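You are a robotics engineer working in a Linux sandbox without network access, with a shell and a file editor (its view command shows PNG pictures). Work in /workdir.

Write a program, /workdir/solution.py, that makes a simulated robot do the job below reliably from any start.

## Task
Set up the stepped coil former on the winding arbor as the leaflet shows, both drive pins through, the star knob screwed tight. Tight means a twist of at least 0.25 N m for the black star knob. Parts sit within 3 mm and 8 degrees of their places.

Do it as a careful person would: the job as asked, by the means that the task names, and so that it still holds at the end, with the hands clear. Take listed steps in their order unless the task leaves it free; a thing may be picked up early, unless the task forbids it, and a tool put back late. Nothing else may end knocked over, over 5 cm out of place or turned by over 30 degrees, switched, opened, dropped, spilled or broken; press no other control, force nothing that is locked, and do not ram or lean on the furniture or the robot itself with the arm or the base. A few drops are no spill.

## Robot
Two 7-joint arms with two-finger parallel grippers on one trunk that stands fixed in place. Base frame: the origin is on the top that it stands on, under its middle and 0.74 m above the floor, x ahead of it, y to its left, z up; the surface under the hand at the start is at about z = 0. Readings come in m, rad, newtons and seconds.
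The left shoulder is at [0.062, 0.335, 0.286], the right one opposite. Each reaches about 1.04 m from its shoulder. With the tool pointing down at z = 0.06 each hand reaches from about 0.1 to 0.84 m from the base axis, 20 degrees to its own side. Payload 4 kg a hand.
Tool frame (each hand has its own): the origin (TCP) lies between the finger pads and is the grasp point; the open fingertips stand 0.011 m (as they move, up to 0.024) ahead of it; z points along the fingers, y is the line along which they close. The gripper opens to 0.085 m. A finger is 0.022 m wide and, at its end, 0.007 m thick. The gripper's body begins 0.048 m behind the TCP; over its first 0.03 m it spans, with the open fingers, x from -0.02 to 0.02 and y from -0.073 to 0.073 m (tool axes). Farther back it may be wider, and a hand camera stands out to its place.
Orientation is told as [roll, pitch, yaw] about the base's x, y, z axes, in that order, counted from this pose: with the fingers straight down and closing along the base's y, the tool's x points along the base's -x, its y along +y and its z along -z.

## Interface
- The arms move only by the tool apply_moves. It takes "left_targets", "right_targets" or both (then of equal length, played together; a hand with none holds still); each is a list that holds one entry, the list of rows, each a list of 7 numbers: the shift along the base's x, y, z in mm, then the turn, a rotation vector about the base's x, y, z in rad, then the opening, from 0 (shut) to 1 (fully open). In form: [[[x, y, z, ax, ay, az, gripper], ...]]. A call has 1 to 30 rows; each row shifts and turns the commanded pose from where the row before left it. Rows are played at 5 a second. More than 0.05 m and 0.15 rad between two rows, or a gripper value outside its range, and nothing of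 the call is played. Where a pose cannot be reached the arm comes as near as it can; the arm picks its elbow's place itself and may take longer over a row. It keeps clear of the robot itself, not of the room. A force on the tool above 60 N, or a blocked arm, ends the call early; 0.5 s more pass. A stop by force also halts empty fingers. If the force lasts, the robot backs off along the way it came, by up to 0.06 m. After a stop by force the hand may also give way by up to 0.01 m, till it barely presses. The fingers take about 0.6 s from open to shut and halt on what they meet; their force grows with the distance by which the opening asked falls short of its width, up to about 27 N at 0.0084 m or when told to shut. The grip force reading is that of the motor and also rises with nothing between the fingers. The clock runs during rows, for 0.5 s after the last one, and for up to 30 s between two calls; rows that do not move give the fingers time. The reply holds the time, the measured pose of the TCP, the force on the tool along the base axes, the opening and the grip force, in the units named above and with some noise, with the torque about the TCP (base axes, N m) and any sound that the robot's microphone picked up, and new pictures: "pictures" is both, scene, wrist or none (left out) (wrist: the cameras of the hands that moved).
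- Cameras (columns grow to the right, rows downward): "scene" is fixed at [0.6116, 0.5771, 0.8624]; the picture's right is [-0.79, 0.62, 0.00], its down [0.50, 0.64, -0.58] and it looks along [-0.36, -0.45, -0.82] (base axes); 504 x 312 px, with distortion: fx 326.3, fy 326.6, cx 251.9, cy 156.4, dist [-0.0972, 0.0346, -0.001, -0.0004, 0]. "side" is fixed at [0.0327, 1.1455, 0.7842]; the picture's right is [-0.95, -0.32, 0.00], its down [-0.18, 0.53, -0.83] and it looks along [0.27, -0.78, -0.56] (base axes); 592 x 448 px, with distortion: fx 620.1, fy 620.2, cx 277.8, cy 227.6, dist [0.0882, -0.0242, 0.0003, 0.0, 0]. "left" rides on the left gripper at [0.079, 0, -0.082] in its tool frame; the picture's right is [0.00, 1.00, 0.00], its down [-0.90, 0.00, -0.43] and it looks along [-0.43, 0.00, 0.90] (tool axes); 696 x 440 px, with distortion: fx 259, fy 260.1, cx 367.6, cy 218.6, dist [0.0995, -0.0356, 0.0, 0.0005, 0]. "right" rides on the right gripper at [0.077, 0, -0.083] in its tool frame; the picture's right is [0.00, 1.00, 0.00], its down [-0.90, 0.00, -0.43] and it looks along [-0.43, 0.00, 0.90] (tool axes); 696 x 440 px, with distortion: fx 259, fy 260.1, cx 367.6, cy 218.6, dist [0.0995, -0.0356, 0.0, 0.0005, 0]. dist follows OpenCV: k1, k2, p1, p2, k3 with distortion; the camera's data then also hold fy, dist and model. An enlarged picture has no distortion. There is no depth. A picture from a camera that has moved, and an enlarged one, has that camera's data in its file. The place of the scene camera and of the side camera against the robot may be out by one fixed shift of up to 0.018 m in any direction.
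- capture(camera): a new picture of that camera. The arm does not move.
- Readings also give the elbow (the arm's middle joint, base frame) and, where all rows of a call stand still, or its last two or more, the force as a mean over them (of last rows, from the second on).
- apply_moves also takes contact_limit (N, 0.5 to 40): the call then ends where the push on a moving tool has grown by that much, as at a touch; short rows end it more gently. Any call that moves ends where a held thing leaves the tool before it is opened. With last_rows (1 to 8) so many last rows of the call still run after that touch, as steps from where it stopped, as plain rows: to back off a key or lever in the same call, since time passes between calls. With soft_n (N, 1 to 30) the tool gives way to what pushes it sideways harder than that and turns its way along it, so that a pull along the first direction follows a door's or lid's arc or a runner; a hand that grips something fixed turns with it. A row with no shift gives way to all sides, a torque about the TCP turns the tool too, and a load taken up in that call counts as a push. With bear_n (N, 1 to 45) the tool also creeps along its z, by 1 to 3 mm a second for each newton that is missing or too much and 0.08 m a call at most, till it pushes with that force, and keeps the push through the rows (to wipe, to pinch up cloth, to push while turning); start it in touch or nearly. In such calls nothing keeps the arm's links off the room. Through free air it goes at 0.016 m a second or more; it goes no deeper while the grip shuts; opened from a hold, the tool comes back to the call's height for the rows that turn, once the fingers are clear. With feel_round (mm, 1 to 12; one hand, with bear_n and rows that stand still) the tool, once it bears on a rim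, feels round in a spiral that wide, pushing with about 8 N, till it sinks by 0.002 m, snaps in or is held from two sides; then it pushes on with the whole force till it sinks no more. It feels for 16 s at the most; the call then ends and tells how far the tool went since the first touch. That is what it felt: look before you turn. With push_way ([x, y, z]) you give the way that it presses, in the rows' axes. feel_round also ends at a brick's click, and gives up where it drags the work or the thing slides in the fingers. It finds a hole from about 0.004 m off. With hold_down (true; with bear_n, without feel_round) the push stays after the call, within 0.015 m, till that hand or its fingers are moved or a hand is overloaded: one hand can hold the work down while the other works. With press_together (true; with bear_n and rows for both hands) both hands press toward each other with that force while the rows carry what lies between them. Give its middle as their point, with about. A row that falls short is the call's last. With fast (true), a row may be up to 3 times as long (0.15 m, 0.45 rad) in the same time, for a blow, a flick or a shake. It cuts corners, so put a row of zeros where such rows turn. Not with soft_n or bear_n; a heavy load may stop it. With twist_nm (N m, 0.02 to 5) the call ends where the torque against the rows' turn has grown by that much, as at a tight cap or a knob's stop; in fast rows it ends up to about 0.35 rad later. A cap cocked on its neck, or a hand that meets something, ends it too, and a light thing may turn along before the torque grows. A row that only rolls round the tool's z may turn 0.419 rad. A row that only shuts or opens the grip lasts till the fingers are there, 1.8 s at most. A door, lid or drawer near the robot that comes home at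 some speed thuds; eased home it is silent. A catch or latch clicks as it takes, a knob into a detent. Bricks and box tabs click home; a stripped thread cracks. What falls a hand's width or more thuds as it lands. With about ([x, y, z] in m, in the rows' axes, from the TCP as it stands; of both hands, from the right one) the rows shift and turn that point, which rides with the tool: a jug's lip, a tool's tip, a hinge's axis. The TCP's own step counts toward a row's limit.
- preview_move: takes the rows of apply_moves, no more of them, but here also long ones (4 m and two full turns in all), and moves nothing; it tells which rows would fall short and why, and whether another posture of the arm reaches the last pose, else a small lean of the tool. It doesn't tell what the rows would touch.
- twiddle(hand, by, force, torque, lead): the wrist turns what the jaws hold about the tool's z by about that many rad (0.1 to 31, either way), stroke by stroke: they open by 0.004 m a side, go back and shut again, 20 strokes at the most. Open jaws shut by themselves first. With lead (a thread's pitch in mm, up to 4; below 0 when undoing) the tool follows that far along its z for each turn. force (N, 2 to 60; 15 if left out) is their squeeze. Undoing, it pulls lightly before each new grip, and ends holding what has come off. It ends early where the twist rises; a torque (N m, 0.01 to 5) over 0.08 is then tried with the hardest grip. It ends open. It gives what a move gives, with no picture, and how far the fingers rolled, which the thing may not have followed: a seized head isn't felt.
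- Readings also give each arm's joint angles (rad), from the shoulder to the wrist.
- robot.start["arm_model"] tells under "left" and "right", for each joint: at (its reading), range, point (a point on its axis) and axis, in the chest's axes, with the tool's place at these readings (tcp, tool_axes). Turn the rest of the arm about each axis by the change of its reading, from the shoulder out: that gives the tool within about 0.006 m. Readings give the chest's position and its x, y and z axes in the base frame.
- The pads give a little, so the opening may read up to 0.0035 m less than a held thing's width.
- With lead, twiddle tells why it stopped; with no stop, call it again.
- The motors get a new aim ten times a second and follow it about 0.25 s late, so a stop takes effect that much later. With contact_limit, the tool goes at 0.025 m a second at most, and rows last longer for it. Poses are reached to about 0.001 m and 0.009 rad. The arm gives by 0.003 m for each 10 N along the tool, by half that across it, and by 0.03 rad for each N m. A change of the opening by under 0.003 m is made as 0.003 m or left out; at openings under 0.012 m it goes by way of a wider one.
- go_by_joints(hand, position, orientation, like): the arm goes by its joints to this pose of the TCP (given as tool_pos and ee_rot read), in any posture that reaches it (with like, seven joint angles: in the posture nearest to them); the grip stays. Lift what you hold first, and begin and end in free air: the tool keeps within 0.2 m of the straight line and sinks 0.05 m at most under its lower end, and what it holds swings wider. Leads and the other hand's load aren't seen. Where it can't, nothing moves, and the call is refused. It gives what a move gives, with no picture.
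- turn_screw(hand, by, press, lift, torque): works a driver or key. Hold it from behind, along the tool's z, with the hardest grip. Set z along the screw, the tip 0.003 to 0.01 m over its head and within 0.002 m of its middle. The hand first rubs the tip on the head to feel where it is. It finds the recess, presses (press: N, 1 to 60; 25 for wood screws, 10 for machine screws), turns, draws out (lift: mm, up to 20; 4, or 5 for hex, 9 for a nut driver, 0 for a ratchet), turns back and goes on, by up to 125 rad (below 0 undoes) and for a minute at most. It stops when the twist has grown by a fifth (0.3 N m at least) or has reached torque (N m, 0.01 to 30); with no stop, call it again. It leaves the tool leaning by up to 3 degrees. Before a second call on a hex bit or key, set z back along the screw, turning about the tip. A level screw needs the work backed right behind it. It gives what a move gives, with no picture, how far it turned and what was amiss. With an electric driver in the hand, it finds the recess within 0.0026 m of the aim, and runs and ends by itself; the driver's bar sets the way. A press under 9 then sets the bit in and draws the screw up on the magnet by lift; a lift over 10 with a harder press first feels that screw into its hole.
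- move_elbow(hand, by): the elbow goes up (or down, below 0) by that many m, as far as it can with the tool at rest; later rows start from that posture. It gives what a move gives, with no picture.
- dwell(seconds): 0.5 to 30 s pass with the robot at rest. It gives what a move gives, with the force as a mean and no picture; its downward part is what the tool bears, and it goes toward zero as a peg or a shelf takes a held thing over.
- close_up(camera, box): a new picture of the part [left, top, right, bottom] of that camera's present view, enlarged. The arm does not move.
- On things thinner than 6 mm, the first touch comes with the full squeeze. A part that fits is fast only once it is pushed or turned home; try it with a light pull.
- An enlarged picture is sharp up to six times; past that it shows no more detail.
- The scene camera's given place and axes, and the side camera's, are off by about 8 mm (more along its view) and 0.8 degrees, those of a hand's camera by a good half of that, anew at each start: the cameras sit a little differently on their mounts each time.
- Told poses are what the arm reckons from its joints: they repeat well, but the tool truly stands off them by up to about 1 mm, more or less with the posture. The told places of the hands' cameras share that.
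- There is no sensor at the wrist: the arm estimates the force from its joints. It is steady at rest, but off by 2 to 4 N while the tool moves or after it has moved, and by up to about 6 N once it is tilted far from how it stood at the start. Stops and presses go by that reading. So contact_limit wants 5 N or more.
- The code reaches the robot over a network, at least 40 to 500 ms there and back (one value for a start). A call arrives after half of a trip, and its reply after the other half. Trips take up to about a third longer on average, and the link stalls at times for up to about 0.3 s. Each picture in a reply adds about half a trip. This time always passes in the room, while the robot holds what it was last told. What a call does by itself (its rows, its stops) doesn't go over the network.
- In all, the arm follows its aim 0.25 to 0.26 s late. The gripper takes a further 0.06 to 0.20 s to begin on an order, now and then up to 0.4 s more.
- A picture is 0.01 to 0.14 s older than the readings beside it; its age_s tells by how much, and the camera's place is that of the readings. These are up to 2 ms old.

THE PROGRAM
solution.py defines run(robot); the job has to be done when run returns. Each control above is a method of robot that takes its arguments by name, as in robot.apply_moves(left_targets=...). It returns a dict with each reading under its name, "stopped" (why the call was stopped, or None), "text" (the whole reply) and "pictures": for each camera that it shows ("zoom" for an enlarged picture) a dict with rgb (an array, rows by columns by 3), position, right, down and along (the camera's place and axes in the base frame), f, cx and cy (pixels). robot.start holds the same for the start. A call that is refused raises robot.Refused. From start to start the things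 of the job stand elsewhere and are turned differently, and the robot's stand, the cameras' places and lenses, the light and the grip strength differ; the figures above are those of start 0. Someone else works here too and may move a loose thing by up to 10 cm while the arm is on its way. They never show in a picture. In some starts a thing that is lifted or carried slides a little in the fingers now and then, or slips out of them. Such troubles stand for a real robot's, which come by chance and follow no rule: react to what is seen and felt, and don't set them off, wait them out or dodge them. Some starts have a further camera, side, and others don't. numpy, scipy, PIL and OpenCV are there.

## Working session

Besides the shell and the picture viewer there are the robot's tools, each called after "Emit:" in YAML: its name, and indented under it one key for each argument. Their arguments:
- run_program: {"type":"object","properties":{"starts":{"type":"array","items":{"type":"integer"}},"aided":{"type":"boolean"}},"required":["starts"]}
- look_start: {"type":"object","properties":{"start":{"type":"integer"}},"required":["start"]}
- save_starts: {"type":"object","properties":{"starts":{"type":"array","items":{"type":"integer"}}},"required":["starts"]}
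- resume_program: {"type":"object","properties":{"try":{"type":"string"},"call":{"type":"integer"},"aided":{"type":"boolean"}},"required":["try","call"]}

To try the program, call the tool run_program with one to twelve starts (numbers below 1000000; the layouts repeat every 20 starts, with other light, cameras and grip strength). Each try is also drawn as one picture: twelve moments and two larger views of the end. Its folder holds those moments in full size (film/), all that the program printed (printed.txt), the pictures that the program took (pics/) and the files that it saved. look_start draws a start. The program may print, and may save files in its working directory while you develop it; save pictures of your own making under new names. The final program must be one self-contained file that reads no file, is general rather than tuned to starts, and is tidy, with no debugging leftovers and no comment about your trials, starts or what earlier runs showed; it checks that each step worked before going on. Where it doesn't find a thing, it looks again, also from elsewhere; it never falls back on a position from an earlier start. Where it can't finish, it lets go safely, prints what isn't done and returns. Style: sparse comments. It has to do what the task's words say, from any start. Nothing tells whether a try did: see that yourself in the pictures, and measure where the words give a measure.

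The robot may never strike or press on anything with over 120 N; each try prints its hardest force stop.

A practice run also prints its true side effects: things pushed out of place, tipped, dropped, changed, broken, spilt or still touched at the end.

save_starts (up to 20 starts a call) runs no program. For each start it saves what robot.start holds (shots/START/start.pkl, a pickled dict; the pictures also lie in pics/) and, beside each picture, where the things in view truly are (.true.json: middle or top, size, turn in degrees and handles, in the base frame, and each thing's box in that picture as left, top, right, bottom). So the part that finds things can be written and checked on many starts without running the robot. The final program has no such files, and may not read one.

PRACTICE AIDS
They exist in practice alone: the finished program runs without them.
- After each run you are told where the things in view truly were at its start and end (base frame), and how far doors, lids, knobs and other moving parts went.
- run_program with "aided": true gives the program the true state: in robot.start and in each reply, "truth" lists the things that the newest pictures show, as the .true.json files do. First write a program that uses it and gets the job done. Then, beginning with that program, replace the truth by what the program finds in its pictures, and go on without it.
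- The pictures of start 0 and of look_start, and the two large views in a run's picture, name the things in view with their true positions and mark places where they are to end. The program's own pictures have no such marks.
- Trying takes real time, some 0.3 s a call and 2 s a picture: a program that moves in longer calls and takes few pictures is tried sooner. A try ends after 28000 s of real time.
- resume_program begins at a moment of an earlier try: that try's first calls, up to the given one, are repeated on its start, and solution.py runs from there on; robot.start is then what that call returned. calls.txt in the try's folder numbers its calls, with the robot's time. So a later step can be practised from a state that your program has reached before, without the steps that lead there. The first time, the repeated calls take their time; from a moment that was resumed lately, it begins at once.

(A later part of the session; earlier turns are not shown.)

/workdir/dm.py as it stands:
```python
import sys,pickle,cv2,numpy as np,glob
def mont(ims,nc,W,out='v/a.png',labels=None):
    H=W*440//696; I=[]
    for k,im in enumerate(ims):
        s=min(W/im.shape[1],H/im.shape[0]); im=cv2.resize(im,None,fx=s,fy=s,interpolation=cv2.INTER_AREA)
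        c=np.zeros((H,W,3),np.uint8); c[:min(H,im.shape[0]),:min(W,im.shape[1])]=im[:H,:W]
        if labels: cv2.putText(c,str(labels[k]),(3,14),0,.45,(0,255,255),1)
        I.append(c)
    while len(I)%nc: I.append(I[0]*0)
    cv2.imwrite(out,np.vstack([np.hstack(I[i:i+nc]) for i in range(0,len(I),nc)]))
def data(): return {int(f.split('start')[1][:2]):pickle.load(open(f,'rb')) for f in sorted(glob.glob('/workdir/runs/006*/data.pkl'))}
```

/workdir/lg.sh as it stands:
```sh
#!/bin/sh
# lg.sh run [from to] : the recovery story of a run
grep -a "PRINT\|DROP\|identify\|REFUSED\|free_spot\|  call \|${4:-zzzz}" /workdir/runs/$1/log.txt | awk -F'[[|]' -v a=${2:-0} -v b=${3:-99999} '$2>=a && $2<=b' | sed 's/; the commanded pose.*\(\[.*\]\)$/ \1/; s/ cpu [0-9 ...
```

```bash
cd /workdir; cat src/g_job.py; cat dbg.py x_drop.py
```

```text
# ---------------------------------------------------------------- the job

COLLAR_SEAT, KNOB_SEAT, PIN_SEAT, THREAD_START, PITCH = STACK_TOP, 0.100, 0.014, 0.1095, 1.5
HEIGHTS = FLANGE + np.cumsum([0] + [kind.height for kind in STACK])
STEPS = ([(kind, shift(z=z)) for kind, z in zip(STACK, HEIGHTS)]
         + [(PIN, shift(x, 0, PIN_SEAT)) for x in (PIN_OFFSET, -PIN_OFFSET)]
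         + [(COLLAR, shift(z=COLLAR_SEAT)), (KNOB, shift(z=KNOB_SEAT))])
ATTEMPTS = 16


def fit_in_hand(view, kind, tool):
    """The pose of a held thing, which may have slid and swung between the pads, and the share of its edges met."""
    slack = (3 * MM, 1.5 * MM if kind is PIN else 0.5 * MM, 3 * MM, 0.015, 0.05, 0.3 if kind is KNOB else 0.01)
    first = fit([view], kind, view.tool @ inv(tool), slack, reach=2.5 * MM)
    if first[1] > 0.85:
        return first
    pivot = view.tool @ shift(z=0.015)
    slides = [pivot @ shift(x, 0, z) @ turn('y', a) @ inv(pivot) @ first[0] for x, z, a in itertools.product(
        np.arange(-0.012, 0.0121, 0.0015), np.arange(-0.009, 0.0151, 0.0015), np.arange(-0.4, 0.41, 0.025))]
    second = fit([view], kind, view.best_of(view.edges(kind, first[0]), np.array(slides)), slack)
    return second if second[1] > first[1] + 0.03 else first


def in_place(kind, pose, goal):
    turned = kind in STACK and abs(wrap(yaw_of(pose) - yaw_of(goal), PI)) > 0.1
    return np.linalg.norm(apply(pose - goal, kind.middle)) < 0.0025 and lean_of(pose) < 0.07 and not turned


class Job(Workplace):
    def plan(self, kind, goal, near):
        things = sorted(self.seek(kind), key=lambda thing: (not thing.examined, apart(thing.pose, near.pose if near else goal)))
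        for thing, aim in itertools.product(things, (goal, None)):
            grip = self.planner.choose(thing, aim, near)
            if grip:
                grip.mounts = aim is not None
                return thing, grip
        self.planner.shunned.clear()
        raise Trouble(f'the hands cannot get at the {kind.name}', things[0].place)

    def approach(self, kind, goal):
        """Brings a hand over a thing of this kind, with a grip that suits what the hand's camera shows."""
        near = None
        for _ in range(6):
            thing, grip = self.plan(kind, goal, near)
            arm, pose = grip.arm, grip.on(thing.pose)
            if arm is near and apart(arm.pose, pose) < 0.02 and angle_between(arm.pose, pose) < 0.3:
                arm.move(aloft(pose))
                if arm.reaches(pose):
                    return thing, grip
                self.planner.shunned.append((arm, pose))
            else:
                arm.opening, near = OPEN, arm
                self.travel(arm, aloft(pose))
                arm.grip(OPEN)
                self.bench.notice([arm.look()], thing.place, (0.16, 0.16))
        raise Trouble(f'no way was found to take the {kind.name}')

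    def confirm(self, arm, thing):
        """Measures a thing once more from just above it."""
        kind, place, solids = thing.kind, thing.place, self.bench.solids(thing)
        if thing.examined:
            view = arm.look(apply(thing.pose, (0, 0, kind.height / 2)), kind.span / 2 + 0.02)
            slack = (MM, MM, MM, 0.01, 0.01, 0.01 if kind.period else 0)
            pose, share = fit([view], kind, thing.pose, slack, solids, 2 * MM, True)
            middle = apply(pose, kind.middle)
            pose = shift(*view.along_ray(middle, place[2]) - middle) @ pose
        else:
            pose, share = measure(arm.look(place, kind.length / 2 + 0.02), kind, thing.pose, solids, 3 * MM)
        if share < (0.35 if thing.examined else 0.62) or angle_between(pose, thing.pose) > 0.12:
            raise Trouble(f'the {kind.name} does not lie as expected', place)
        thing.pose = pose

    def take(self, thing, grip):
        arm, kind, pose = grip.arm, thing.kind, grip.on(thing.pose)
        top = max(0.022, apply(thing.pose, kind.skin)[:, 2].max())
        back = (top + 0.012 - apply(pose, gripper_points(grip.opening))[:, 2].min()) / (grip.on(thing.pose, 1) - pose)[2, 3]
        arm.opening = grip.opening
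        arm.move(grip.on(thing.pose, back))
        self.confirm(arm, thing)
        pose = grip.on(thing.pose)
        arm.settle(grip.on(thing.pose, back), 0.6 * MM)
        arm.creep((pose, 0.004))
        if arm.pose[2, 3] > pose[2, 3] + 0.002:
            self.planner.shunned.append((arm, pose))
            raise Trouble(f'the fingers met something on the way to the {kind.name}', thing.place)
        if arm.stopped:
            arm.move(shift(z=MM) @ arm.pose)
        arm.grip(0)
        if abs(arm.width - grip.width) > 0.004:
            arm.grip(grip.opening)
            self.planner.shunned.append((arm, pose))
            raise Trouble(f'the fingers did not get the {kind.name}', thing.place)
        arm.hold = grip
        self.bench.things.remove(thing)

    def lift(self, arm, thing):
        """Draws what was just gripped clear of whatever it stands in or hangs on."""
        on_arbor = apart(thing.pose, self.bench.arbor) < 0.03
        rise = TIP + 0.005 - thing.pose[2, 3] if on_arbor else 0.045 if thing.kind is PIN else 0.015
        arm.creep((arm.hold.on(thing.pose, rise), 0.005), limit=12)
        if arm.stopped:
            arm.grip(arm.hold.opening)
            raise Trouble(f'the {thing.kind.name} does not come free', thing.place)

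    def check_load(self, arm):
        """Sees how the held thing now sits in the fingers, and tells by how much that has changed."""
        grip, kind = arm.hold, arm.hold.kind
        view = arm.look(apply(arm.pose @ inv(grip.tool), (0, 0, kind.height / 2)), kind.span / 2 + 0.02)
        before = view.tool @ inv(grip.tool)
        pose, share = fit_in_hand(view, kind, grip.tool)
        if share < 0.4:
            raise Trouble(f'the {kind.name} cannot be made out in the fingers')
        if kind is KNOB:
            pose = pose @ turn('z', -yaw_of(inv(before) @ pose))
        grip.tool = inv(pose) @ view.tool
        if kind is KNOB and (apart(grip.tool, np.eye(4)) > 0.0025 or lean_of(grip.tool @ DOWN) > 0.05):
            raise Trouble('the knob is off the axis of the hand')
        return np.linalg.norm((pose - before)[:3, 3]) + 0.05 * angle_between(pose, before)

    def sighting_pose(self, grip, seat):
        """A pose beside the arbor from which the camera sees it past the load."""
        arm, bench = grip.arm, self.bench
        hover = bench.arbor @ at_height(self.best_way(grip, seat), TIP + 0.02) @ grip.tool
        camera = hover @ arm.mount
        ray = camera[:3, :3] @ (0, -0.44, 1)
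        away = (bench.arbor[:3, 3] - camera[:3, 3] - ray * (0.02 - camera[2, 3]) / ray[2])[:2]
        for part in (1, 0.75, 0.5, 0.3):
            pose = shift(*part * away) @ hover
            cost = self.planner.strain(arm, pose, grip.kind) + self.planner.crowding(arm, pose, [grip.width], bench.solids())
            if np.isfinite(cost) and clearance(apply(pose, grip.load()), bench.solids()) > 0.012:
                return pose
        return hover

    def sight_arbor(self, arm, seat):
        """Measures load and arbor afresh."""
        bench, grip = self.bench, arm.hold
        for _ in range(3):
            self.travel(arm, self.sighting_pose(grip, seat))
            view = arm.look(apply(bench.arbor, (0, 0, 0.03)), 0.085)
            self.check_load(arm)
            screens = bench.on_arbor() + grip.kind.at(view.tool @ inv(grip.tool))
            pose, share = fit([view], ARBOR, bench.arbor, (3 * MM, 3 * MM, MM, 0, 0, 0), screens, 2.5 * MM)
            if share > 0.45:
                break
            bench.refind_arbor(arm.look())
        else:
            raise Trouble('the arbor cannot be made out')
        bench.arbor = pose
        if grip.kind is PIN:
            plate, share = fit([view], STACK[-1], pose @ shift(z=HEIGHTS[-2]), (MM, MM, 0.5 * MM, 0, 0, 0.03), screens)
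            return flat(*plate[:2, 3], pose[2, 3], yaw_of(plate)) if share > 0.45 else pose
        return pose

    def best_way(self, grip, seat, near=None):
        """The seat, turned so that the arm is best placed there."""
        arm, goal = grip.arm, self.bench.arbor @ seat
        if grip.kind is KNOB:
            postures = [(arm.posture(goal @ turn('z', a) @ grip.tool), a) for a in np.arange(0, 2 * PI, 0.1)]
            ways = cheapest([(abs(q[6] - 1.5 * arm.side), goal @ turn('z', a)) for q, a in postures if q is not None])
        else:
            ways = [self.planner.mounting(grip, goal, near=near)]
        if not ways or ways[0][1] is None:
            raise Trouble(f'the {grip.kind.name} sits too badly in the fingers')
        return inv(self.bench.arbor) @ ways[0][1]

    def thread_on(self, arm, seat):
        """Lowers the held thing over the arbor's shank, or a pin into its holes, as far as the fingers can follow."""
        grip, kind = arm.hold, arm.hold.kind
        mouth = STACK_TOP if kind is PIN else TIP

        def over(height):
            return shift(z=height - seat[2, 3]) @ goal @ grip.tool

        for _ in range(4):
            goal = self.sight_arbor(arm, seat) @ self.best_way(grip, seat, arm.pose)
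            self.glide(arm, over(TIP + 0.012))
            for _ in range(3):
                arm.move(over(mouth + 0.005))
                if kind is PIN or self.check_load(arm) < MM:
                    break
            height = THREAD_START if kind is KNOB else seat[2, 3] + self.planner.drop(grip, goal)
            if not np.isfinite(height) or not arm.reaches(end := over(height)):
                raise Trouble(f'the {arm.name} arm cannot reach the seat of the {kind.name}')
            arm.settle(over(mouth + 0.004))
            if kind in STACK:
                self.pass_shoulder(arm, over(SHANK_TOP), end)
            else:
                arm.creep((at_height(end, arm.pose[2, 3] - 0.009), 0.0015), (end, 0.004))
            if arm.pose[2, 3] < end[2, 3] + 0.0025:
                return goal
            arm.move(at_height(arm.pose, over(TIP + 0.012)[2, 3]), 0.01)
        raise Trouble(f'the {kind.name} does not go on')

    def pass_shoulder(self, arm, shoulder, end):
        """Goes down the thread, lines up once more over the square shank, and feels for it if it catches."""
        for height, step in ((0.008, 0.004), (0.004, 0.002), (0.0015, 0.002)):
            arm.creep((shift(z=height) @ shoulder, step))
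            if arm.stopped:
                return
        arm.creep((at_height(shoulder, max(end[2, 3], shoulder[2, 3] - 0.004)), 0.001))
        if arm.stopped and arm.pose[2, 3] > shoulder[2, 3] - 0.002:
            arm.play(arm.still(2), bear_n=7, feel_round=2, push_way=[0, 0, -1])
        if end[2, 3] + 0.001 < arm.pose[2, 3] < shoulder[2, 3] - 0.002:
            arm.creep((end, 0.004))

    def let_go(self, arm):
        arm.grip(arm.hold.width + 0.012 if arm.hold else arm.opening)
        arm.move(shift(z=0.02) @ arm.pose, 0.008)
        arm.move(at_height(arm.pose, max(0.17, arm.pose[2, 3])))

    def put_aside(self, arm, goal):
        """Sets the held thing down on the bench, as near to upright as the grip allows, and tells where."""
        grip = arm.hold
        spot = self.planner.free_spot(grip, goal)
        if spot is None:
            raise Trouble(f'there is no room to put the {grip.kind.name} down')
        self.travel(arm, shift(z=0.03) @ spot @ grip.tool)
        arm.creep((spot @ grip.tool, 0.004))
        arm.grip(grip.width + min(0.012, max(grip.gaps)))
        arm.move(arm.pose @ shift(z=-RETREAT), 0.005)
        return apply(spot, grip.kind.middle)

    def is_seated(self, arm, kind, goal):
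        arm.grip(OPEN)
        view = arm.look(apply(goal, (0, 0, kind.height)), kind.length / 2 + 0.025)
        pose = goal
        if kind is KNOB:
            pose = view.best_of(kind.edges, np.array([goal @ turn('z', a) for a in np.arange(0, kind.period, 0.04)]))
        pose, share = fit([view], kind, pose, (MM, MM, 4 * MM, 0.03, 0.03, 0.05 if kind.period else 0), self.bench.on_arbor())
        return share > 0.5 and in_place(kind, pose, goal)

    def twiddle(self, arm, by, torque):
        arm.hold = None
        arm.read(self.robot.twiddle(hand=arm.name, by=by, force=20, torque=torque, lead=PITCH))
        arm.opening = min(OPEN, float(arm.width))
        return bool(arm.stopped)

    def screw_down(self, arm):
        """Runs the knob down by half turns until it bears, then tightens it."""
        start, middle = arm.pose, self.bench.arbor[:3, 3]
        for _ in range(24):
            seated = self.twiddle(arm, 3.0, 0.15)
            arm.move(at_height(start, arm.pose[2, 3]))
            if seated:
                break
        else:
            raise Trouble('the knob does not come down', middle)
        if not self.twiddle(arm, 1.2, 0.38):
            raise Trouble('the knob does not get tight', middle)

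    def install(self, kind, seat):
        bench = self.bench
        goal = bench.arbor @ seat
        if kind is not KNOB and any(in_place(kind, thing.pose, goal) for thing in bench.known(kind)):
            bench.things = [thing for thing in bench.things if not in_place(thing.kind, thing.pose, goal)]
            return
        thing, grip = self.approach(kind, goal)
        self.take(thing, grip)
        arm = grip.arm
        if not (kind is KNOB and grip.mounts and apart(thing.pose, goal) < 0.003):
            self.lift(arm, thing)
            if not grip.mounts:
                raise Trouble(f'the {kind.name} had to be set down for a better grip', self.put_aside(arm, goal))
            goal = self.thread_on(arm, seat)
        if kind is KNOB:
            self.screw_down(arm)
        self.let_go(arm)
        if not self.is_seated(arm, kind, goal):
            raise Trouble(f'the {kind.name} is not on its seat', goal[:3, 3])

    def free_hands(self, goal):
        """Takes both hands up and sets down what they hold; tells where, if anything."""
        place = None
        for arm in self.arms:
            if arm.hold:
                place = self.put_aside(arm, goal)
            if arm.pose[2, 3] < CARRY - 0.01:
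                arm.move(aloft(arm.pose), 0.012)
        return place

    def do_step(self, kind, seat):
        lost = None
        for _ in range(ATTEMPTS):
            try:
                put = self.free_hands(self.bench.arbor @ seat)
                if put is not None or lost is not None:
                    self.locate(kind, lost if put is None else put)
                return self.install(kind, seat)
            except Trouble as trouble:
                print(f'Trying again: {trouble}.')
                lost = trouble.place
        raise Trouble(f'the {kind.name} could not be put on')

    def build(self):
        self.survey()
        for kind, seat in STEPS[len(self.bench.mounted):]:
            self.planner.shunned, self.searched = [], []
            self.do_step(kind, seat)
            self.bench.mounted.append((kind, seat))


def run(robot):
    job = Job(robot)
    try:
        job.build()
        print('The coil former is set up and the knob is tight.')
    except Trouble as trouble:
        print(f'Not done: {trouble}.')
    try:
        job.free_hands(None)
        for arm in job.arms:
            job.park(arm)
    except Trouble as trouble:
        print(f'The hands are not withdrawn: {trouble}.')


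# ==== debug hooks
import time as _time, pickle as _pickle, sys as _sys
np.set_printoptions(precision=1, suppress=True, linewidth=200)
_LOG = open('log.txt', 'w'); _S = {'n': 0, 'truth': [], 't': 0, 'calls': 0, 'views': {}}
def _log(*a): print(f"[{_S['calls']}|{_S['t']:.0f}]", *a, file=_LOG, flush=True)
_print = print
def print(*a, **k):
    _print(*a, **k)
    if 'file' not in k: _log('PRINT', *a)
def _p(T): return f"{T[:3,3]*1e3} y{np.degrees(yaw_of(T)):.1f} l{np.degrees(lean_of(T)):.1f}"
class _Rob:
    def __init__(s, r): s.r = r; s.start = r.start; s.Refused = r.Refused
    def __getattr__(s, n):
        f = getattr(s.r, n)
        def g(**k):
            _S['calls'] += 1
            try: r = f(**k)
            except s.r.Refused as e: _log('REFUSED', n, e); raise
            _S['t'] = r.get('t', _S['t'])
            if r.get('truth'): _S['truth'] = r['truth']
            snd = [l for l in r['text'].split('\n') if 'sound' in l or 'heard' in l or 'short' in l or 'reach' in l and 'every row' not in l]
            if r.get('stopped') or snd: _log('  call', n, r.get('stopped'), snd)
            if k.get('feel_round'): _log('  feel', r['text'].split('chest axes')[1][55:].replace('\n', ' | '))
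            if n == 'twiddle': _log('  twiddle', r.get('fingers rolled'), r.get('strokes'), np.array(r[k['hand']+'_tool_pos'])*1e3, r[k['hand']+'_joint angles'], r[k['hand']+'_force'])
            return r
        return g
_look = Arm.look
def _l(s, *a):
    v = _look(s, *a); _S['n'] += 1; v.n = _S['n']; v.by = _sys._getframe(1).f_code.co_name
    v.name = f"v{v.n:03d}_{v.by}"
    _pickle.dump(dict(pic={**v.lens, 'rgb': cv2.imencode('.png', v.lens['rgb'])[1]}, fix=s.fix, tool=v.tool, opening=float(s.width), grey=s.grey, hand=s.name, truth=_S['truth'],
                      hold=s.hold and (s.hold.kind.name, s.hold.tool)), open(v.name + '.pkl', 'wb'))
    _log('  look', v.name, s.name)
    return v
Arm.look = _l
_fit = fit
def fit(views, kind, pose, slack, others=(), reach=1.6*MM, whole=False):
    p, q = _fit(views, kind, pose, slack, others, reach, whole)
    who = [_sys._getframe(i).f_code.co_name for i in (1, 2)]
    if 'find' not in who and 'identify' not in who:
        d = inv(pose) @ p
        _log('    fit', who[0], kind.name, f'{q:.2f}', 'd', d[:3, 3]*1e3, np.degrees(rotvec(d)), '->', _p(p), _err(kind, p))
        _ov(views[0], kind, p, others, whole)
    return p, q
def _err(kind, p):
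    ts = [t for t in _S['truth'] if kind.name.split()[-1] in t['name'] and kind.name.split()[0] in t['name']]
    if not ts: return ''
    c = apply(p, (0, 0, {'arbor': .0575}.get(kind.family, kind.height/2)))
    t = min(ts, key=lambda t: np.linalg.norm(c - t['centre'])); return f"err {(c - t['centre'])*1e3} {wrap(np.degrees(yaw_of(p)) - t['yaw'], 180):.1f} tilt {t.get('tilt')}"
def _ov(s, kind, p, others, whole):
    im = s.rgb.astype(np.uint8)[:, :, ::-1].copy(); E = moved_edges(p, s.edges(kind, p, whole)); E = E[s.shows(E[:, :3], kind.at(p) + list(others))]
    if len(E):
        for u in s.project(E[:, :3]): cv2.circle(im, tuple(np.round(u*16).astype(int).tolist()), 16, (0, 255, 0), -1, cv2.LINE_AA, 4)
    cv2.imwrite(s.name + '.jpg', im)
_identify = identify
def identify(views, kind, place, levels, solids):
    t0 = _time.process_time(); r = _identify(views, kind, place, levels, solids)
    _log('identify', kind.name, place*1e3, levels, [v.name for v in views], r and (_p(r.pose), _err(kind, r.pose)), f'cpu {_time.process_time()-t0:.1f}')
    if r:
        for v in views: _ov(v, kind, r.pose, solids, True)
    return r
def _g(g):
    T = g.tool; t = lean_of(T@DOWN)*(1 if T[2,0] >= -1e-6 else -1); tip = apply(T, (0, 0, tip_reach(g.width)))
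    return f"{g.arm.name} spin {g.spin:.1f} tilt {t:.2f} tip {tip*1e3} w {g.width*1e3:.1f} gap {(g.opening-g.width)*1e3:.0f} mounts {g.mounts}"
def _wrap(cls, name, show):
    f = getattr(cls, name)
    def g(s, *a, **k):
        t0 = _time.process_time(); r = f(s, *a, **k); _log(name, show(s, a, r), f'cpu {_time.process_time()-t0:.1f}'); return r
    setattr(cls, name, g)
_wrap(Job, 'plan', lambda s, a, r: f"{r[0].kind.name} {_p(r[0].pose)} {_g(r[1])}")
_wrap(Bench, 'suspects', lambda s, a, r: f"{a[1].name} {[p*1e3 for p in r]}")
_wrap(Planner, 'free_spot', lambda s, a, r: r is not None and _p(r))
_wrap(Workplace, 'locate', lambda s, a, r: f"{a[0].name} {a[1]*1e3}")
_wrap(Bench, 'notice', lambda s, a, r: ' '.join(f"{t.kind.name[0]}{t.kind.family[:2]}({t.pose[0,3]*1e3:.0f},{t.pose[1,3]*1e3:.0f},{t.pose[2,3]*1e3:.0f}|{t.score:.1f})" for t in s.things))
_wrap(Workplace, 'calibrate', lambda s, a, r: f"{a[0].name} {_p(r)} fix {a[0].fix[:3,3]*1e3} {rotvec(a[0].fix)*1e3}")
_wrap(Arm, 'creep', lambda s, a, r: f"{s.name} off {(s.pose-a[-1][0])[:3,3]*1e3} F {s.force} {s.stopped}")
_wrap(Job, 'is_seated', lambda s, a, r: f"{a[1].name} {r}")
_run = run
def run(robot): _run(_Rob(robot))
import io as _io, base64 as _b64, zlib as _zl
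_KINDS = {k.name: k for k in LOOSE + [ARBOR]}
def _dump(job):
    st = dict(arms=[dict(model=a.model, chest=a.chest, mount=a.mount, fix=a.fix, grey=a.grey, lens={**a.lens, 'rgb': np.zeros(a.lens['rgb'].shape, np.uint8)}) for a in job.arms],
              bench={k: v for k, v in vars(job.bench).items() if k not in ('things', 'mounted')},
              things=[(t.kind.name, t.pose, t.score, t.examined) for t in job.bench.things], mounted=[(k.name, s) for k, s in job.bench.mounted])
    def enc(v): return ('S', v.pose, v.size, v.corner) if isinstance(v, Solid) else [enc(x) for x in v] if isinstance(v, list) else v
    st['bench'] = {k: enc(v) for k, v in st['bench'].items()}
    open(f"state{_S['calls']:04d}.z", 'wb').write(_zl.compress(_pickle.dumps(st)))
def _restore(robot, blob):
    st = _pickle.loads(_zl.decompress(_b64.b64decode(blob)))
    def dec(v): return Solid(v[1], *v[2], v[3]) if isinstance(v, tuple) and v[0] == 'S' else [dec(x) for x in v] if isinstance(v, list) else v
    r = robot.r.dwell(seconds=0.5); a0 = st['arms']
    robot.start = {**r, 'arm_model': {'right': a0[0]['model'], 'left': a0[1]['model']}, 'chest position': a0[0]['chest'], 'pictures': {'right': a0[0]['lens'], 'left': a0[1]['lens']}}
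    def survey(job):
        for a, d in zip(job.arms, a0): vars(a).update(d)
        job.bench = Bench(st['bench']['arbor'], np.eye(4)); vars(job.bench).update({k: dec(v) for k, v in st['bench'].items()})
        job.bench.things = [Thing(_KINDS[t[0]], *t[1:]) for t in st['things']]; job.bench.mounted = [(_KINDS[n], s) for n, s in st['mounted']]
        if 'board_votes' not in st['bench']: job.bench.place_stands()
        if not job.bench.slots and job.bench.board: job.bench.slots = [job.bench.board[0].pose @ s for s in SLOTS]
        job.planner = Planner(job.arms, job.bench)
    Job.survey = survey
_inst, _rec = Job.install, Job.locate
def _i(s, *a): _dump(s); _log('STEP', a[0].name); return _inst(s, *a)
def _r(s, *a): _dump(s); return _rec(s, *a)
Job.install, Job.locate = _i, _r
def run(robot):
    robot = _Rob(robot)
    if '_RESUME' in globals(): _S['calls'] = _RESUME[0] + 1; _restore(robot, _RESUME[1])
    try: globals().get('_test', _run)(robot)
    except SystemExit: pass
_D = dict(p=0.9, n=1, steps=range(11), w=[.3, .4, .15, .15], seed=0, when=None, count={}, rng=None)
_lift0, _move0, _swing0 = Job.lift, Arm.move, Arm.swing
def _lift(s, arm, thing):
    _lift0(s, arm, thing); k = len(s.bench.mounted); _D['when'] = None
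    if _D['rng'] is None: _D['rng'] = np.random.default_rng(int(abs(s.bench.arbor[:2, 3].sum() + thing.pose[0, 3]) * 1e7) + _D['seed'])
    if k in _D['steps'] and _D['count'].get(k, 0) < _D['n'] and arm.hold.mounts and _D['rng'].random() < _D['p']:
        _D['count'][k] = _D['count'].get(k, 0) + 1; _D['when'] = int(_D['rng'].choice(4, p=_D['w'])); _D['phase'] = _D['when']
def _maybe(s, target, joints):
    if not s.hold or _D['when'] is None: return
    _D['when'] -= 1
    if _D['when'] >= 0: return
    _D['when'] = None; f = _D['rng'].random(); start = s.pose
    if joints: mid = s.forward(s.joints + f * (s.posture(target) - s.joints))[0]; _swing0(s, mid)
    else: _move0(s, shift(*(target - start)[:3, 3] * f) @ start)
    d = (target - start)[:3, 3]; d = d / np.linalg.norm(d) * (25 if joints else 8 if d[2] > -0.01 else 0); name = s.hold.kind.name
    _log('DROP', name, 'phase', _D['phase'], f'{f:.2f}', s.pose[:3, 3] * 1e3)
    o = (s.hold.width + 0.006) / OPEN; s.hold = None
    s.play([[*d.tolist(), 0, 0, 0, 0]] + [[*d.tolist(), 0, 0, 0, o]] * 2 + [[0] * 6 + [o]] * 4)
    s.opening = o * OPEN
    raise Trouble(f'TEST drop of the {name}', s.pose[:3, 3])
def _mv(s, target, *a, **k): _maybe(s, target, False); return _move0(s, target, *a, **k)
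def _sw(s, target, *a, **k): _maybe(s, target, True); return _swing0(s, target, *a, **k)
Job.lift, Arm.move, Arm.swing = _lift, _mv, _sw
```

```bash
cd /workdir; sh lg.sh 025_start43 | tail -40; echo; sh lg.sh 025_start44 | head -80
```

```text
[370|789] DROP small former block phase 2 0.88 [ 319.8 -181. 167.1]
[371|791] Trying again: TEST drop of the small former block.
[427|886] DROP small cheek plate phase 3 0.08 [318.2 -45. 158. ]
[428|888] Trying again: TEST drop of the small cheek plate.
[483|974] DROP drive pin phase 1 0.21 [ 386.9 -242.6 281.6]
[484|976] call apply_moves None ['heard: thud']
[484|976] Trying again: TEST drop of the drive pin.
[493|994] identify drive pin [ 430. -182. 5.] [0.0] ['v101', 'v102'] ('[ 487.7 -134.7 4.1] y-133.0 l87.4', 'err [54.5 44.3 0.9] -71.0 tilt 86')
[524|1048] Trying again: the hands cannot get at the drive pin.
[533|1066] identify drive pin [ 429. -183. 5.] [0.0] ['v109', 'v110'] ('[ 488.3 -135.1 7. ] y-133.5 l89.7', 'err [54.8 44.2 2.2] -71.5 tilt 86')
[533|1066] Trying again: the hands cannot get at the drive pin.
[542|1090] identify drive pin [ 429. -183. 5.] [0.0] ['v112', 'v113'] ('[ 488.3 -135. 6. ] y-136.7 l88.3', 'err [54.8 44.4 2.2] -74.7 tilt 86')
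[542|1090] Trying again: the hands cannot get at the drive pin.
[551|1115] identify drive pin [ 428. -183. 5.] [0.0] ['v115', 'v116'] ('[ 488.7 -135.9 5.7] y-142.3 l88.2', 'err [55. 43.8 2. ] -80.3 tilt 86')
[551|1115] Trying again: the hands cannot get at the drive pin.
[560|1140] identify drive pin [ 428. -183. 5.] [0.0] ['v118', 'v119'] ('[ 488.8 -136.1 4.2] y-142.5 l87.5', 'err [55. 43.7 1.1] -80.5 tilt 86')
[560|1140] Trying again: the hands cannot get at the drive pin.
[569|1164] identify drive pin [ 429. -183. 5.] [0.0] ['v121', 'v122'] ('[ 488.7 -136.4 3.7] y-140.4 l86.7', 'err [54.8 43.5 1.1] -78.4 tilt 86')
[569|1164] Trying again: the hands cannot get at the drive pin.
[578|1190] identify drive pin [ 429. -183. 5.] [0.0] ['v124', 'v125'] ('[ 488.7 -137.4 -0.9] y-148.9 l83.4', 'err [54.8 43. -1. ] -86.9 tilt 86')
[578|1190] Trying again: the hands cannot get at the drive pin.
[587|1216] identify drive pin [ 429. -183. 5.] [0.0] ['v127', 'v128'] ('[ 488.4 -135.4 5. ] y-136.9 l87.8', 'err [54.9 44.1 1.6] -74.9 tilt 86')
[587|1216] Trying again: the hands cannot get at the drive pin.
[596|1241] identify drive pin [ 429. -183. 5.] [0.0] ['v130', 'v131'] ('[ 489.3 -138.5 -1.1] y-148.2 l82.7', 'err [55.1 42.5 -0.8] -86.2 tilt 86')
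[596|1241] Trying again: the hands cannot get at the drive pin.
[605|1265] identify drive pin [ 429. -183. 5.] [0.0] ['v133', 'v134'] ('[ 489.4 -136.5 5.6] y-142.9 l88.5', 'err [55.3 43.6 1.7] -80.9 tilt 86')
[605|1265] Trying again: the hands cannot get at the drive pin.
[614|1290] identify drive pin [ 429. -183. 5.] [0.0] ['v136', 'v137'] ('[ 487.8 -134.8 4.7] y-133.5 l87.7', 'err [54.6 44.3 1.4] -71.5 tilt 86')
[614|1290] Trying again: the hands cannot get at the drive pin.
[623|1314] identify drive pin [ 428. -183. 5.] [0.0] ['v139', 'v140'] ('[ 488.5 -135.7 6.3] y-140.4 l88.9', 'err [54.8 44. 2.1] -78.4 tilt 86')
[623|1314] Trying again: the hands cannot get at the drive pin.
[632|1337] identify drive pin [ 428. -183. 5.] [0.0] ['v142', 'v143'] ('[ 488.7 -136.2 3.6] y-142.7 l86.7', 'err [54.9 43.6 1. ] -80.7 tilt 86')
[632|1337] Trying again: the hands cannot get at the drive pin.
[641|1363] identify drive pin [ 428. -183. 5.] [0.0] ['v145', 'v146'] ('[ 488.1 -136.5 -0.6] y-139.2 l84.0', 'err [54.5 43.4 -1.2] -77.2 tilt 86')
[641|1363] Trying again: the hands cannot get at the drive pin.
[650|1387] identify drive pin [ 429. -183. 5.] [0.0] ['v148', 'v149'] ('[ 488.8 -135.4 7.2] y-132.7 l89.9', 'err [55.2 44.1 2.3] -70.7 tilt 86')
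[650|1387] Trying again: the hands cannot get at the drive pin.
[659|1411] identify drive pin [ 429. -183. 5.] [0.0] ['v151', 'v152'] ('[ 488.6 -135.8 5.6] y-140.2 l88.3', 'err [54.9 43.9 1.9] -78.2 tilt 86')
[659|1411] Trying again: the hands cannot get at the drive pin.
[659|1411] Not done: the drive pin could not be put on.

[36|110] DROP large cheek plate phase 0 0.51 [346.7 275.5 133.9]
[37|112] call apply_moves None ['heard: thud']
[37|112] Trying again: TEST drop of the large cheek plate.
[47|137] identify large cheek plate [344. 274. 5.] [0.0, np.float64(0.008), np.float64(0.016)] ['v013', 'v014'] ('[346.7 272.8 16. ] y87.6 l0.0', 'err [-0.3 0.8 -0.5] -0.4 tilt 0')
[98|243] DROP large former block phase 3 0.84 [369.3 12.6 155.2]
[99|245] Trying again: TEST drop of the large former block.
[109|265] identify large former block [370.7 36.6 85. ] [0.0, np.float64(0.027), np.float64(0.08)] ['v026', 'v027'] None
[115|292] identify large former block [358. -56. 5.] [0.0, np.float64(0.01), np.float64(0.027)] ['v028', 'v029'] ('[362.1 -46.2 16.9] y71.6 l20.3', 'err [ 0.1 -0.7 0.4] -0.4 tilt 160')
[167|401] DROP large cheek plate phase 1 0.59 [428.8 224.6 209.6]
[168|403] call apply_moves None ['heard: thud']
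[168|403] Trying again: TEST drop of the large cheek plate.
[187|482] call apply_moves stopped in row 2 (left hand): the held thing left the tool []
[188|484] Trying again: the fingers did not get the large cheek plate.
[198|505] identify large cheek plate [416. 190. 5.] [0.0, np.float64(0.016), np.float64(0.021)] ['v043', 'v044'] ('[415.7 188.1 3.9] y167.5 l7.4', 'err [-0.3 0.8 -0.7] -0.5 tilt 8')
[209|585] free_spot [443.5 408.1 16.5] y-92.2 l0.0
[215|600] Trying again: the large cheek plate had to be set down for a better grip.
[225|628] identify large cheek plate [441. 410. 5.] [0.0, np.float64(0.008), np.float64(0.016)] ['v048', 'v049'] ('[443.2 408.7 16. ] y87.4 l0.0', 'err [-0.8 0.7 -0.5] -0.6 tilt 0')
[281|724] DROP medium former block phase 3 0.62 [370.1 12.7 155.8]
[282|726] Trying again: TEST drop of the medium former block.
[370|898] DROP small former block phase 0 0.58 [ 311.7 -156.3 138.5]
[371|900] call apply_moves None ['heard: thud']
[371|900] Trying again: TEST drop of the small former block.
[381|918] identify small former block [ 312. -156. 5.] [0.0] ['v076', 'v077'] ('[ 312.5 -156. 0. ] y24.7 l0.0', 'err [-0.5 -0. 0. ] -0.3 tilt 0')
[431|1000] DROP small cheek plate phase 1 0.01 [436.1 263.1 210.7]
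[432|1002] call apply_moves None ['heard: thud']
[432|1002] Trying again: TEST drop of the small cheek plate.
[442|1020] Trying again: the small cheek plate does not lie as expected.
[452|1042] identify small cheek plate [416. 126. 5.] [0.0] ['v090', 'v091'] ('[415. 124.2 4.9] y10.1 l9.2', 'err [ 0.1 1.6 -0.6] 0.1 tilt 171')
[507|1138] DROP drive pin phase 3 0.33 [370.4 1.7 229.4]
[508|1140] Trying again: TEST drop of the drive pin.
[517|1158] identify drive pin [370.3 25.6 89. ] [0.0, np.float64(0.08), np.float64(0.084)] ['v103', 'v104'] None
[523|1181] identify drive pin [416. 119. 5.] [0.0] ['v105', 'v106'] ('[391.3 44.5 16.5] y-107.7 l97.1', 'err [-21.8 -66.9 6.3] -67.7 tilt 86')
[553|1249] Trying again: the drive pin is not on its seat.
[563|1271] identify drive pin [369.5 62. 88. ] [0.0, np.float64(0.078), np.float64(0.083)] ['v113', 'v114'] ('[406. 0.8 61.8] y120.2 l69.5', 'err [ 18.9 -7.8 -44.4] 49.2 tilt 145')
[593|1334] Trying again: the hands cannot get at the drive pin.
[602|1352] identify drive pin [371. 63.8 103. ] [0.0, np.float64(0.084), np.float64(0.098)] ['v121', 'v122'] None
[608|1379] identify drive pin [289. 126. 5.] [0.0] ['v123', 'v124'] ('[280.5 47.9 1.1] y82.5 l85.4', 'err [ 2.1 -0.5 -0.6] 89.5 tilt 86')
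[634|1444] call apply_moves stopped in row 6 (left hand): the force on the tool changed by as much as was asked []
[638|1450] REFUSED go_by_joints it found no way there; nothing moved
[672|1528] DROP brass collar phase 1 0.18 [ 364.7 -352.5 214. ]
[673|1530] call apply_moves None ['heard: thud']
[673|1530] Trying again: TEST drop of the brass collar.
[723|1610] DROP star knob phase 1 0.59 [ 286.5 -131. 217. ]
[724|1613] call apply_moves None ['heard: thud']
[724|1613] Trying again: TEST drop of the star knob.
[778|1871] call twiddle the twist at the wrist rose to the torque asked for []
[780|1886] call twiddle the twist at the wrist rose to the torque asked for []
[785|1892] The coil former is set up and the knob is tight.
```

```bash
cd /workdir; sh lg.sh 025_start45 | head -80; cat dv.py res.py m.py
```

```text
[39|120] DROP large cheek plate phase 1 0.68 [ 387.7 -172.3 205.2]
[40|123] call apply_moves None ['heard: thud']
[40|123] Trying again: TEST drop of the large cheek plate.
[50|151] Trying again: the large cheek plate does not lie as expected.
[60|176] identify large cheek plate [ 371. -209. 5.] [0.0, np.float64(0.01)] ['v016', 'v017'] ('[ 373. -210.9 16. ] y63.6 l0.0', 'err [1. 1.1 1.5] -0.4 tilt 0')
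[88|229] call apply_moves stopped in row 7 (right hand): the force on the tool changed by as much as was asked []
[90|237] call apply_moves stopped in row 2 (right hand): it sank and bears again, or is held from two sides []
[116|283] DROP large former block phase 3 0.38 [ 370.3 -127.2 158.4]
[117|285] Trying again: TEST drop of the large former block.
[127|305] identify large former block [ 371.2 -103.9 85. ] [0.0, np.float64(0.027), np.float64(0.08)] ['v030', 'v031'] None
[133|332] identify large former block [ 376. -188. 5.] [0.0, np.float64(0.022), np.float64(0.027)] ['v032', 'v033'] ('[ 383.1 -178.8 20.3] y138.8 l29.8', 'err [0. 0.7 0.4] -0.2 tilt 150')
[162|389] call apply_moves stopped in row 5 (right hand): the force on the tool changed by as much as was asked []
[164|397] call apply_moves stopped in row 2 (right hand): it sank and bears again, or is held from two sides []
[186|436] DROP large cheek plate phase 0 0.10 [399.2 202.8 67.1]
[187|438] Trying again: TEST drop of the large cheek plate.
[197|463] identify large cheek plate [396. 205. 5.] [0.0, np.float64(0.008), np.float64(0.016)] ['v043', 'v044'] ('[398.8 203.9 16. ] y91.2 l0.0', 'err [ 0.8 -0.1 -0.5] 0.2 tilt 0')
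[248|552] DROP medium former block phase 1 0.12 [ 337.9 -417.1 210.7]
[249|554] call apply_moves None ['heard: thud']
[249|554] Trying again: TEST drop of the medium former block.
[279|602] call apply_moves stopped in row 7 (right hand): the force on the tool changed by as much as was asked []
[302|660] DROP medium cheek plate phase 0 0.66 [309.5 200.3 156.5]
[303|662] call apply_moves None ['heard: thud']
[303|662] Trying again: TEST drop of the medium cheek plate.
[313|681] identify medium cheek plate [307. 205. 5.] [0.0, np.float64(0.008), np.float64(0.016)] ['v063', 'v064'] ('[307.7 201.6 16. ] y90.9 l0.0', 'err [ 0.7 0.6 -0.5] -0.1 tilt 0')
[357|773] DROP small former block phase 0 0.82 [ 533.2 -349.8 179.3]
[358|775] call apply_moves None ['heard: thud']
[358|775] Trying again: TEST drop of the small former block.
[367|796] identify small former block [ 531. -348. 5.] [0.0] ['v074', 'v075'] ('[ 532.6 -349.8 0. ] y71.6 l0.0', 'err [0.6 0.2 0. ] -0.4 tilt 0')
[413|876] DROP small cheek plate phase 1 0.31 [409.8 -18.5 216.7]
[414|878] call apply_moves None ['heard: thud']
[414|878] Trying again: TEST drop of the small cheek plate.
[496|1010] DROP drive pin phase 1 0.62 [ 404.7 -218.1 280.8]
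[497|1012] call apply_moves None ['heard: thud']
[497|1012] Trying again: TEST drop of the drive pin.
[506|1027] identify drive pin [ 365.9 -154.8 89. ] [0.0, np.float64(0.065), np.float64(0.084)] ['v099', 'v100'] None
[512|1052] identify drive pin [ 291. -173. 5.] [0.0] ['v101', 'v102'] ('[ 367.6 -193.6 6.7] y165.1 l84.7', 'err [ 0.8 -2.4 5.6] -76.9 tilt 86')
[520|1084] Trying again: the drive pin does not lie as expected.
[530|1108] identify drive pin [ 294. -174. 5.] [0.0] ['v106', 'v107'] ('[ 370. -187.8 4.6] y172.1 l88.5', 'err [2.5 0.7 0.7] -69.9 tilt 86')
[547|1145] Trying again: the drive pin sits too badly in the fingers.
[547|1145] free_spot [130.4 -59.6 3.2] y-135.0 l86.5
[563|1194] identify drive pin [187. -4. 5.] [0.0] ['v113', 'v114'] ('[130.2 -60.4 4.6] y44.7 l88.0', 'err [-0.1 0.2 1. ] -69.3 tilt 86')
[581|1237] Trying again: the drive pin sits too badly in the fingers.
[581|1237] free_spot [130.4 -59.6 3.2] y-135.0 l86.5
[597|1285] identify drive pin [188. -4. 5.] [0.0] ['v120', 'v121'] ('[134.6 -63.2 0.7] y48.4 l85.3', 'err [ 2.4 -1.8 -0.9] -67.6 tilt 86')
[690|1463] call apply_moves stopped in row 9 (right hand): the force on the tool changed by as much as was asked []
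[716|1667] call twiddle the twist at the wrist rose to the torque asked for []
[718|1683] call twiddle the twist at the wrist rose to the torque asked for []
[723|1689] The coil former is set up and the knob is tight.
from lib import *
import pickle,glob
from dm import mont
np.set_printoptions(precision=2,suppress=True,linewidth=170)
KINDS={k.name:k for k in LOOSE}
def load(run,n):
    f=glob.glob(f'/workdir/runs/{run}*/v{n:03d}*.pkl')[0]; d=pickle.load(open(f,'rb'))
    d['pic']['rgb']=cv2.imdecode(d['pic']['rgb'],1); v=View(d['pic'],d['fix'],d['tool'],d['opening'],d['grey']); v.d=d; v.name=f.split('/')[-1][:-4]
    return v
def draw(v,E,solids=(),s=1,col=(0,255,0),im=None,gain=1):
    if im is None: im=cv2.resize(np.clip(v.rgb*gain,0,255).astype(np.uint8)[:,:,::-1],None,fx=s,fy=s,interpolation=cv2.INTER_CUBIC)
    if len(E):
      E=E[v.shows(E[:,:3],solids)]
      for u in v.project(E[:,:3]): cv2.circle(im,tuple(np.round(((u+.5)*s-.5)*16).astype(int).tolist()),14,col,-1,cv2.LINE_AA,4)
    return im
def crop(v,p,r,s=1,im=None,gain=1):
    if im is None: im=draw(v,[],s=s,gain=gain)
    u=(v.project(np.array(p))*s).astype(int); r*=s
    return im[max(0,u[1]-r):u[1]+r,max(0,u[0]-r):u[0]+r]
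import zlib,types
def state(run,call):
    f=max(f for f in glob.glob(f'/workdir/runs/{run}/state*.z') if int(f[-6:-2])<=call); st=pickle.loads(zlib.decompress(open(f,'rb').read()))
    def dec(v): return Solid(v[1], *v[2], v[3]) if isinstance(v, tuple) and v[0] == 'S' else [dec(x) for x in v] if isinstance(v, list) else v
    job=Job(types.SimpleNamespace(start=pickle.load(open('/workdir/shots/0/start.pkl','rb'))))
    for a,d in zip(job.arms,st['arms']): vars(a).update(d)
    job.bench=Bench(st['bench']['arbor'],np.eye(4)); vars(job.bench).update({k:dec(v) for k,v in st['bench'].items()})
    job.bench.things=[Thing(KINDS[t[0]],*t[1:]) for t in st['things']]; job.bench.mounted=[(KINDS[n],s) for n,s in st['mounted']]
    job.planner=Planner(job.arms,job.bench); return job
import sys,glob,base64,os
# usage: res.py run call [extra.py]  : builds solution.py resuming from the last state at or before call
os.system('sh /workdir/build.sh'); run,call=sys.argv[1],int(sys.argv[2])
f=max(f for f in glob.glob(f'/workdir/runs/{run}/state*.z') if int(f[-6:-2])<=call); print(f)
with open('/workdir/solution.py','a') as o:
    o.write(f"\n_RESUME=({call},{base64.b64encode(open(f,'rb').read())!r})\n")
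    for x in sys.argv[3:]: o.write(open(x).read() if x.endswith('.py') else x+'\n')
import sys,cv2,glob
from dm import mont
d=sys.argv[1]; fs=[f for n in sys.argv[4:] for f in sorted(glob.glob(f'/workdir/runs/{d}/v{int(n):03d}*.pkl'))]
import pickle,os
ims=[cv2.imread(f[:-3]+'jpg') if os.path.exists(f[:-3]+'jpg') and not os.environ.get('RAW') else cv2.imdecode(pickle.load(open(f,'rb'))['pic']['rgb'],1)[:,:,::-1] for f in fs]
mont(ims,int(sys.argv[2]),int(sys.argv[3]),'/workdir/v/a.png',[f.split('/')[-1][:-4] for f in fs])
```

```bash
cd /workdir; python m.py 025_start43 3 600 100 101 102 109 110 124; grep -a "PRINT\|look\|notice\|suspects" runs/025_start43/log.txt | awk -F'[[|]' '$2>=484 && $2<=535' | cut -c1-200
```

```text
[484|976] PRINT Trying again: TEST drop of the drive pin.
[487|980]   look v100_locate right
[487|980] notice dpi(402,-306,4|1.0) bco(346,-321,0|1.0) skn(186,-181,0|0.7) cpu 0.1
[487|980] suspects drive pin [array([ 430., -182.,    5.])] cpu 0.1
[490|985]   look v101_examine right
[493|994]   look v102_examine right
[496|1006]   look v103_approach right
[496|1006] notice dpi(488,-135,4|inf) dpi(401,-307,4|1.1) bco(345,-322,0|1.2) skn(186,-181,0|0.7) cpu 0.1
[500|1010]   look v104_confirm right
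[510|1028]   look v105_sight_arbor right
[511|1028]   look v106_check_load right
[523|1046]   look v107_is_seated right
[524|1048] PRINT Trying again: the hands cannot get at the drive pin.
[527|1054]   look v108_locate right
[527|1054] notice dpi(488,-135,4|inf) bco(346,-322,0|0.9) skn(186,-181,0|0.7) cpu 0.1
[527|1054] suspects drive pin [array([ 429., -183.,    5.])] cpu 0.2
[530|1057]   look v109_examine right
[533|1066]   look v110_examine right
[533|1066] PRINT Trying again: the hands cannot get at the drive pin.
```

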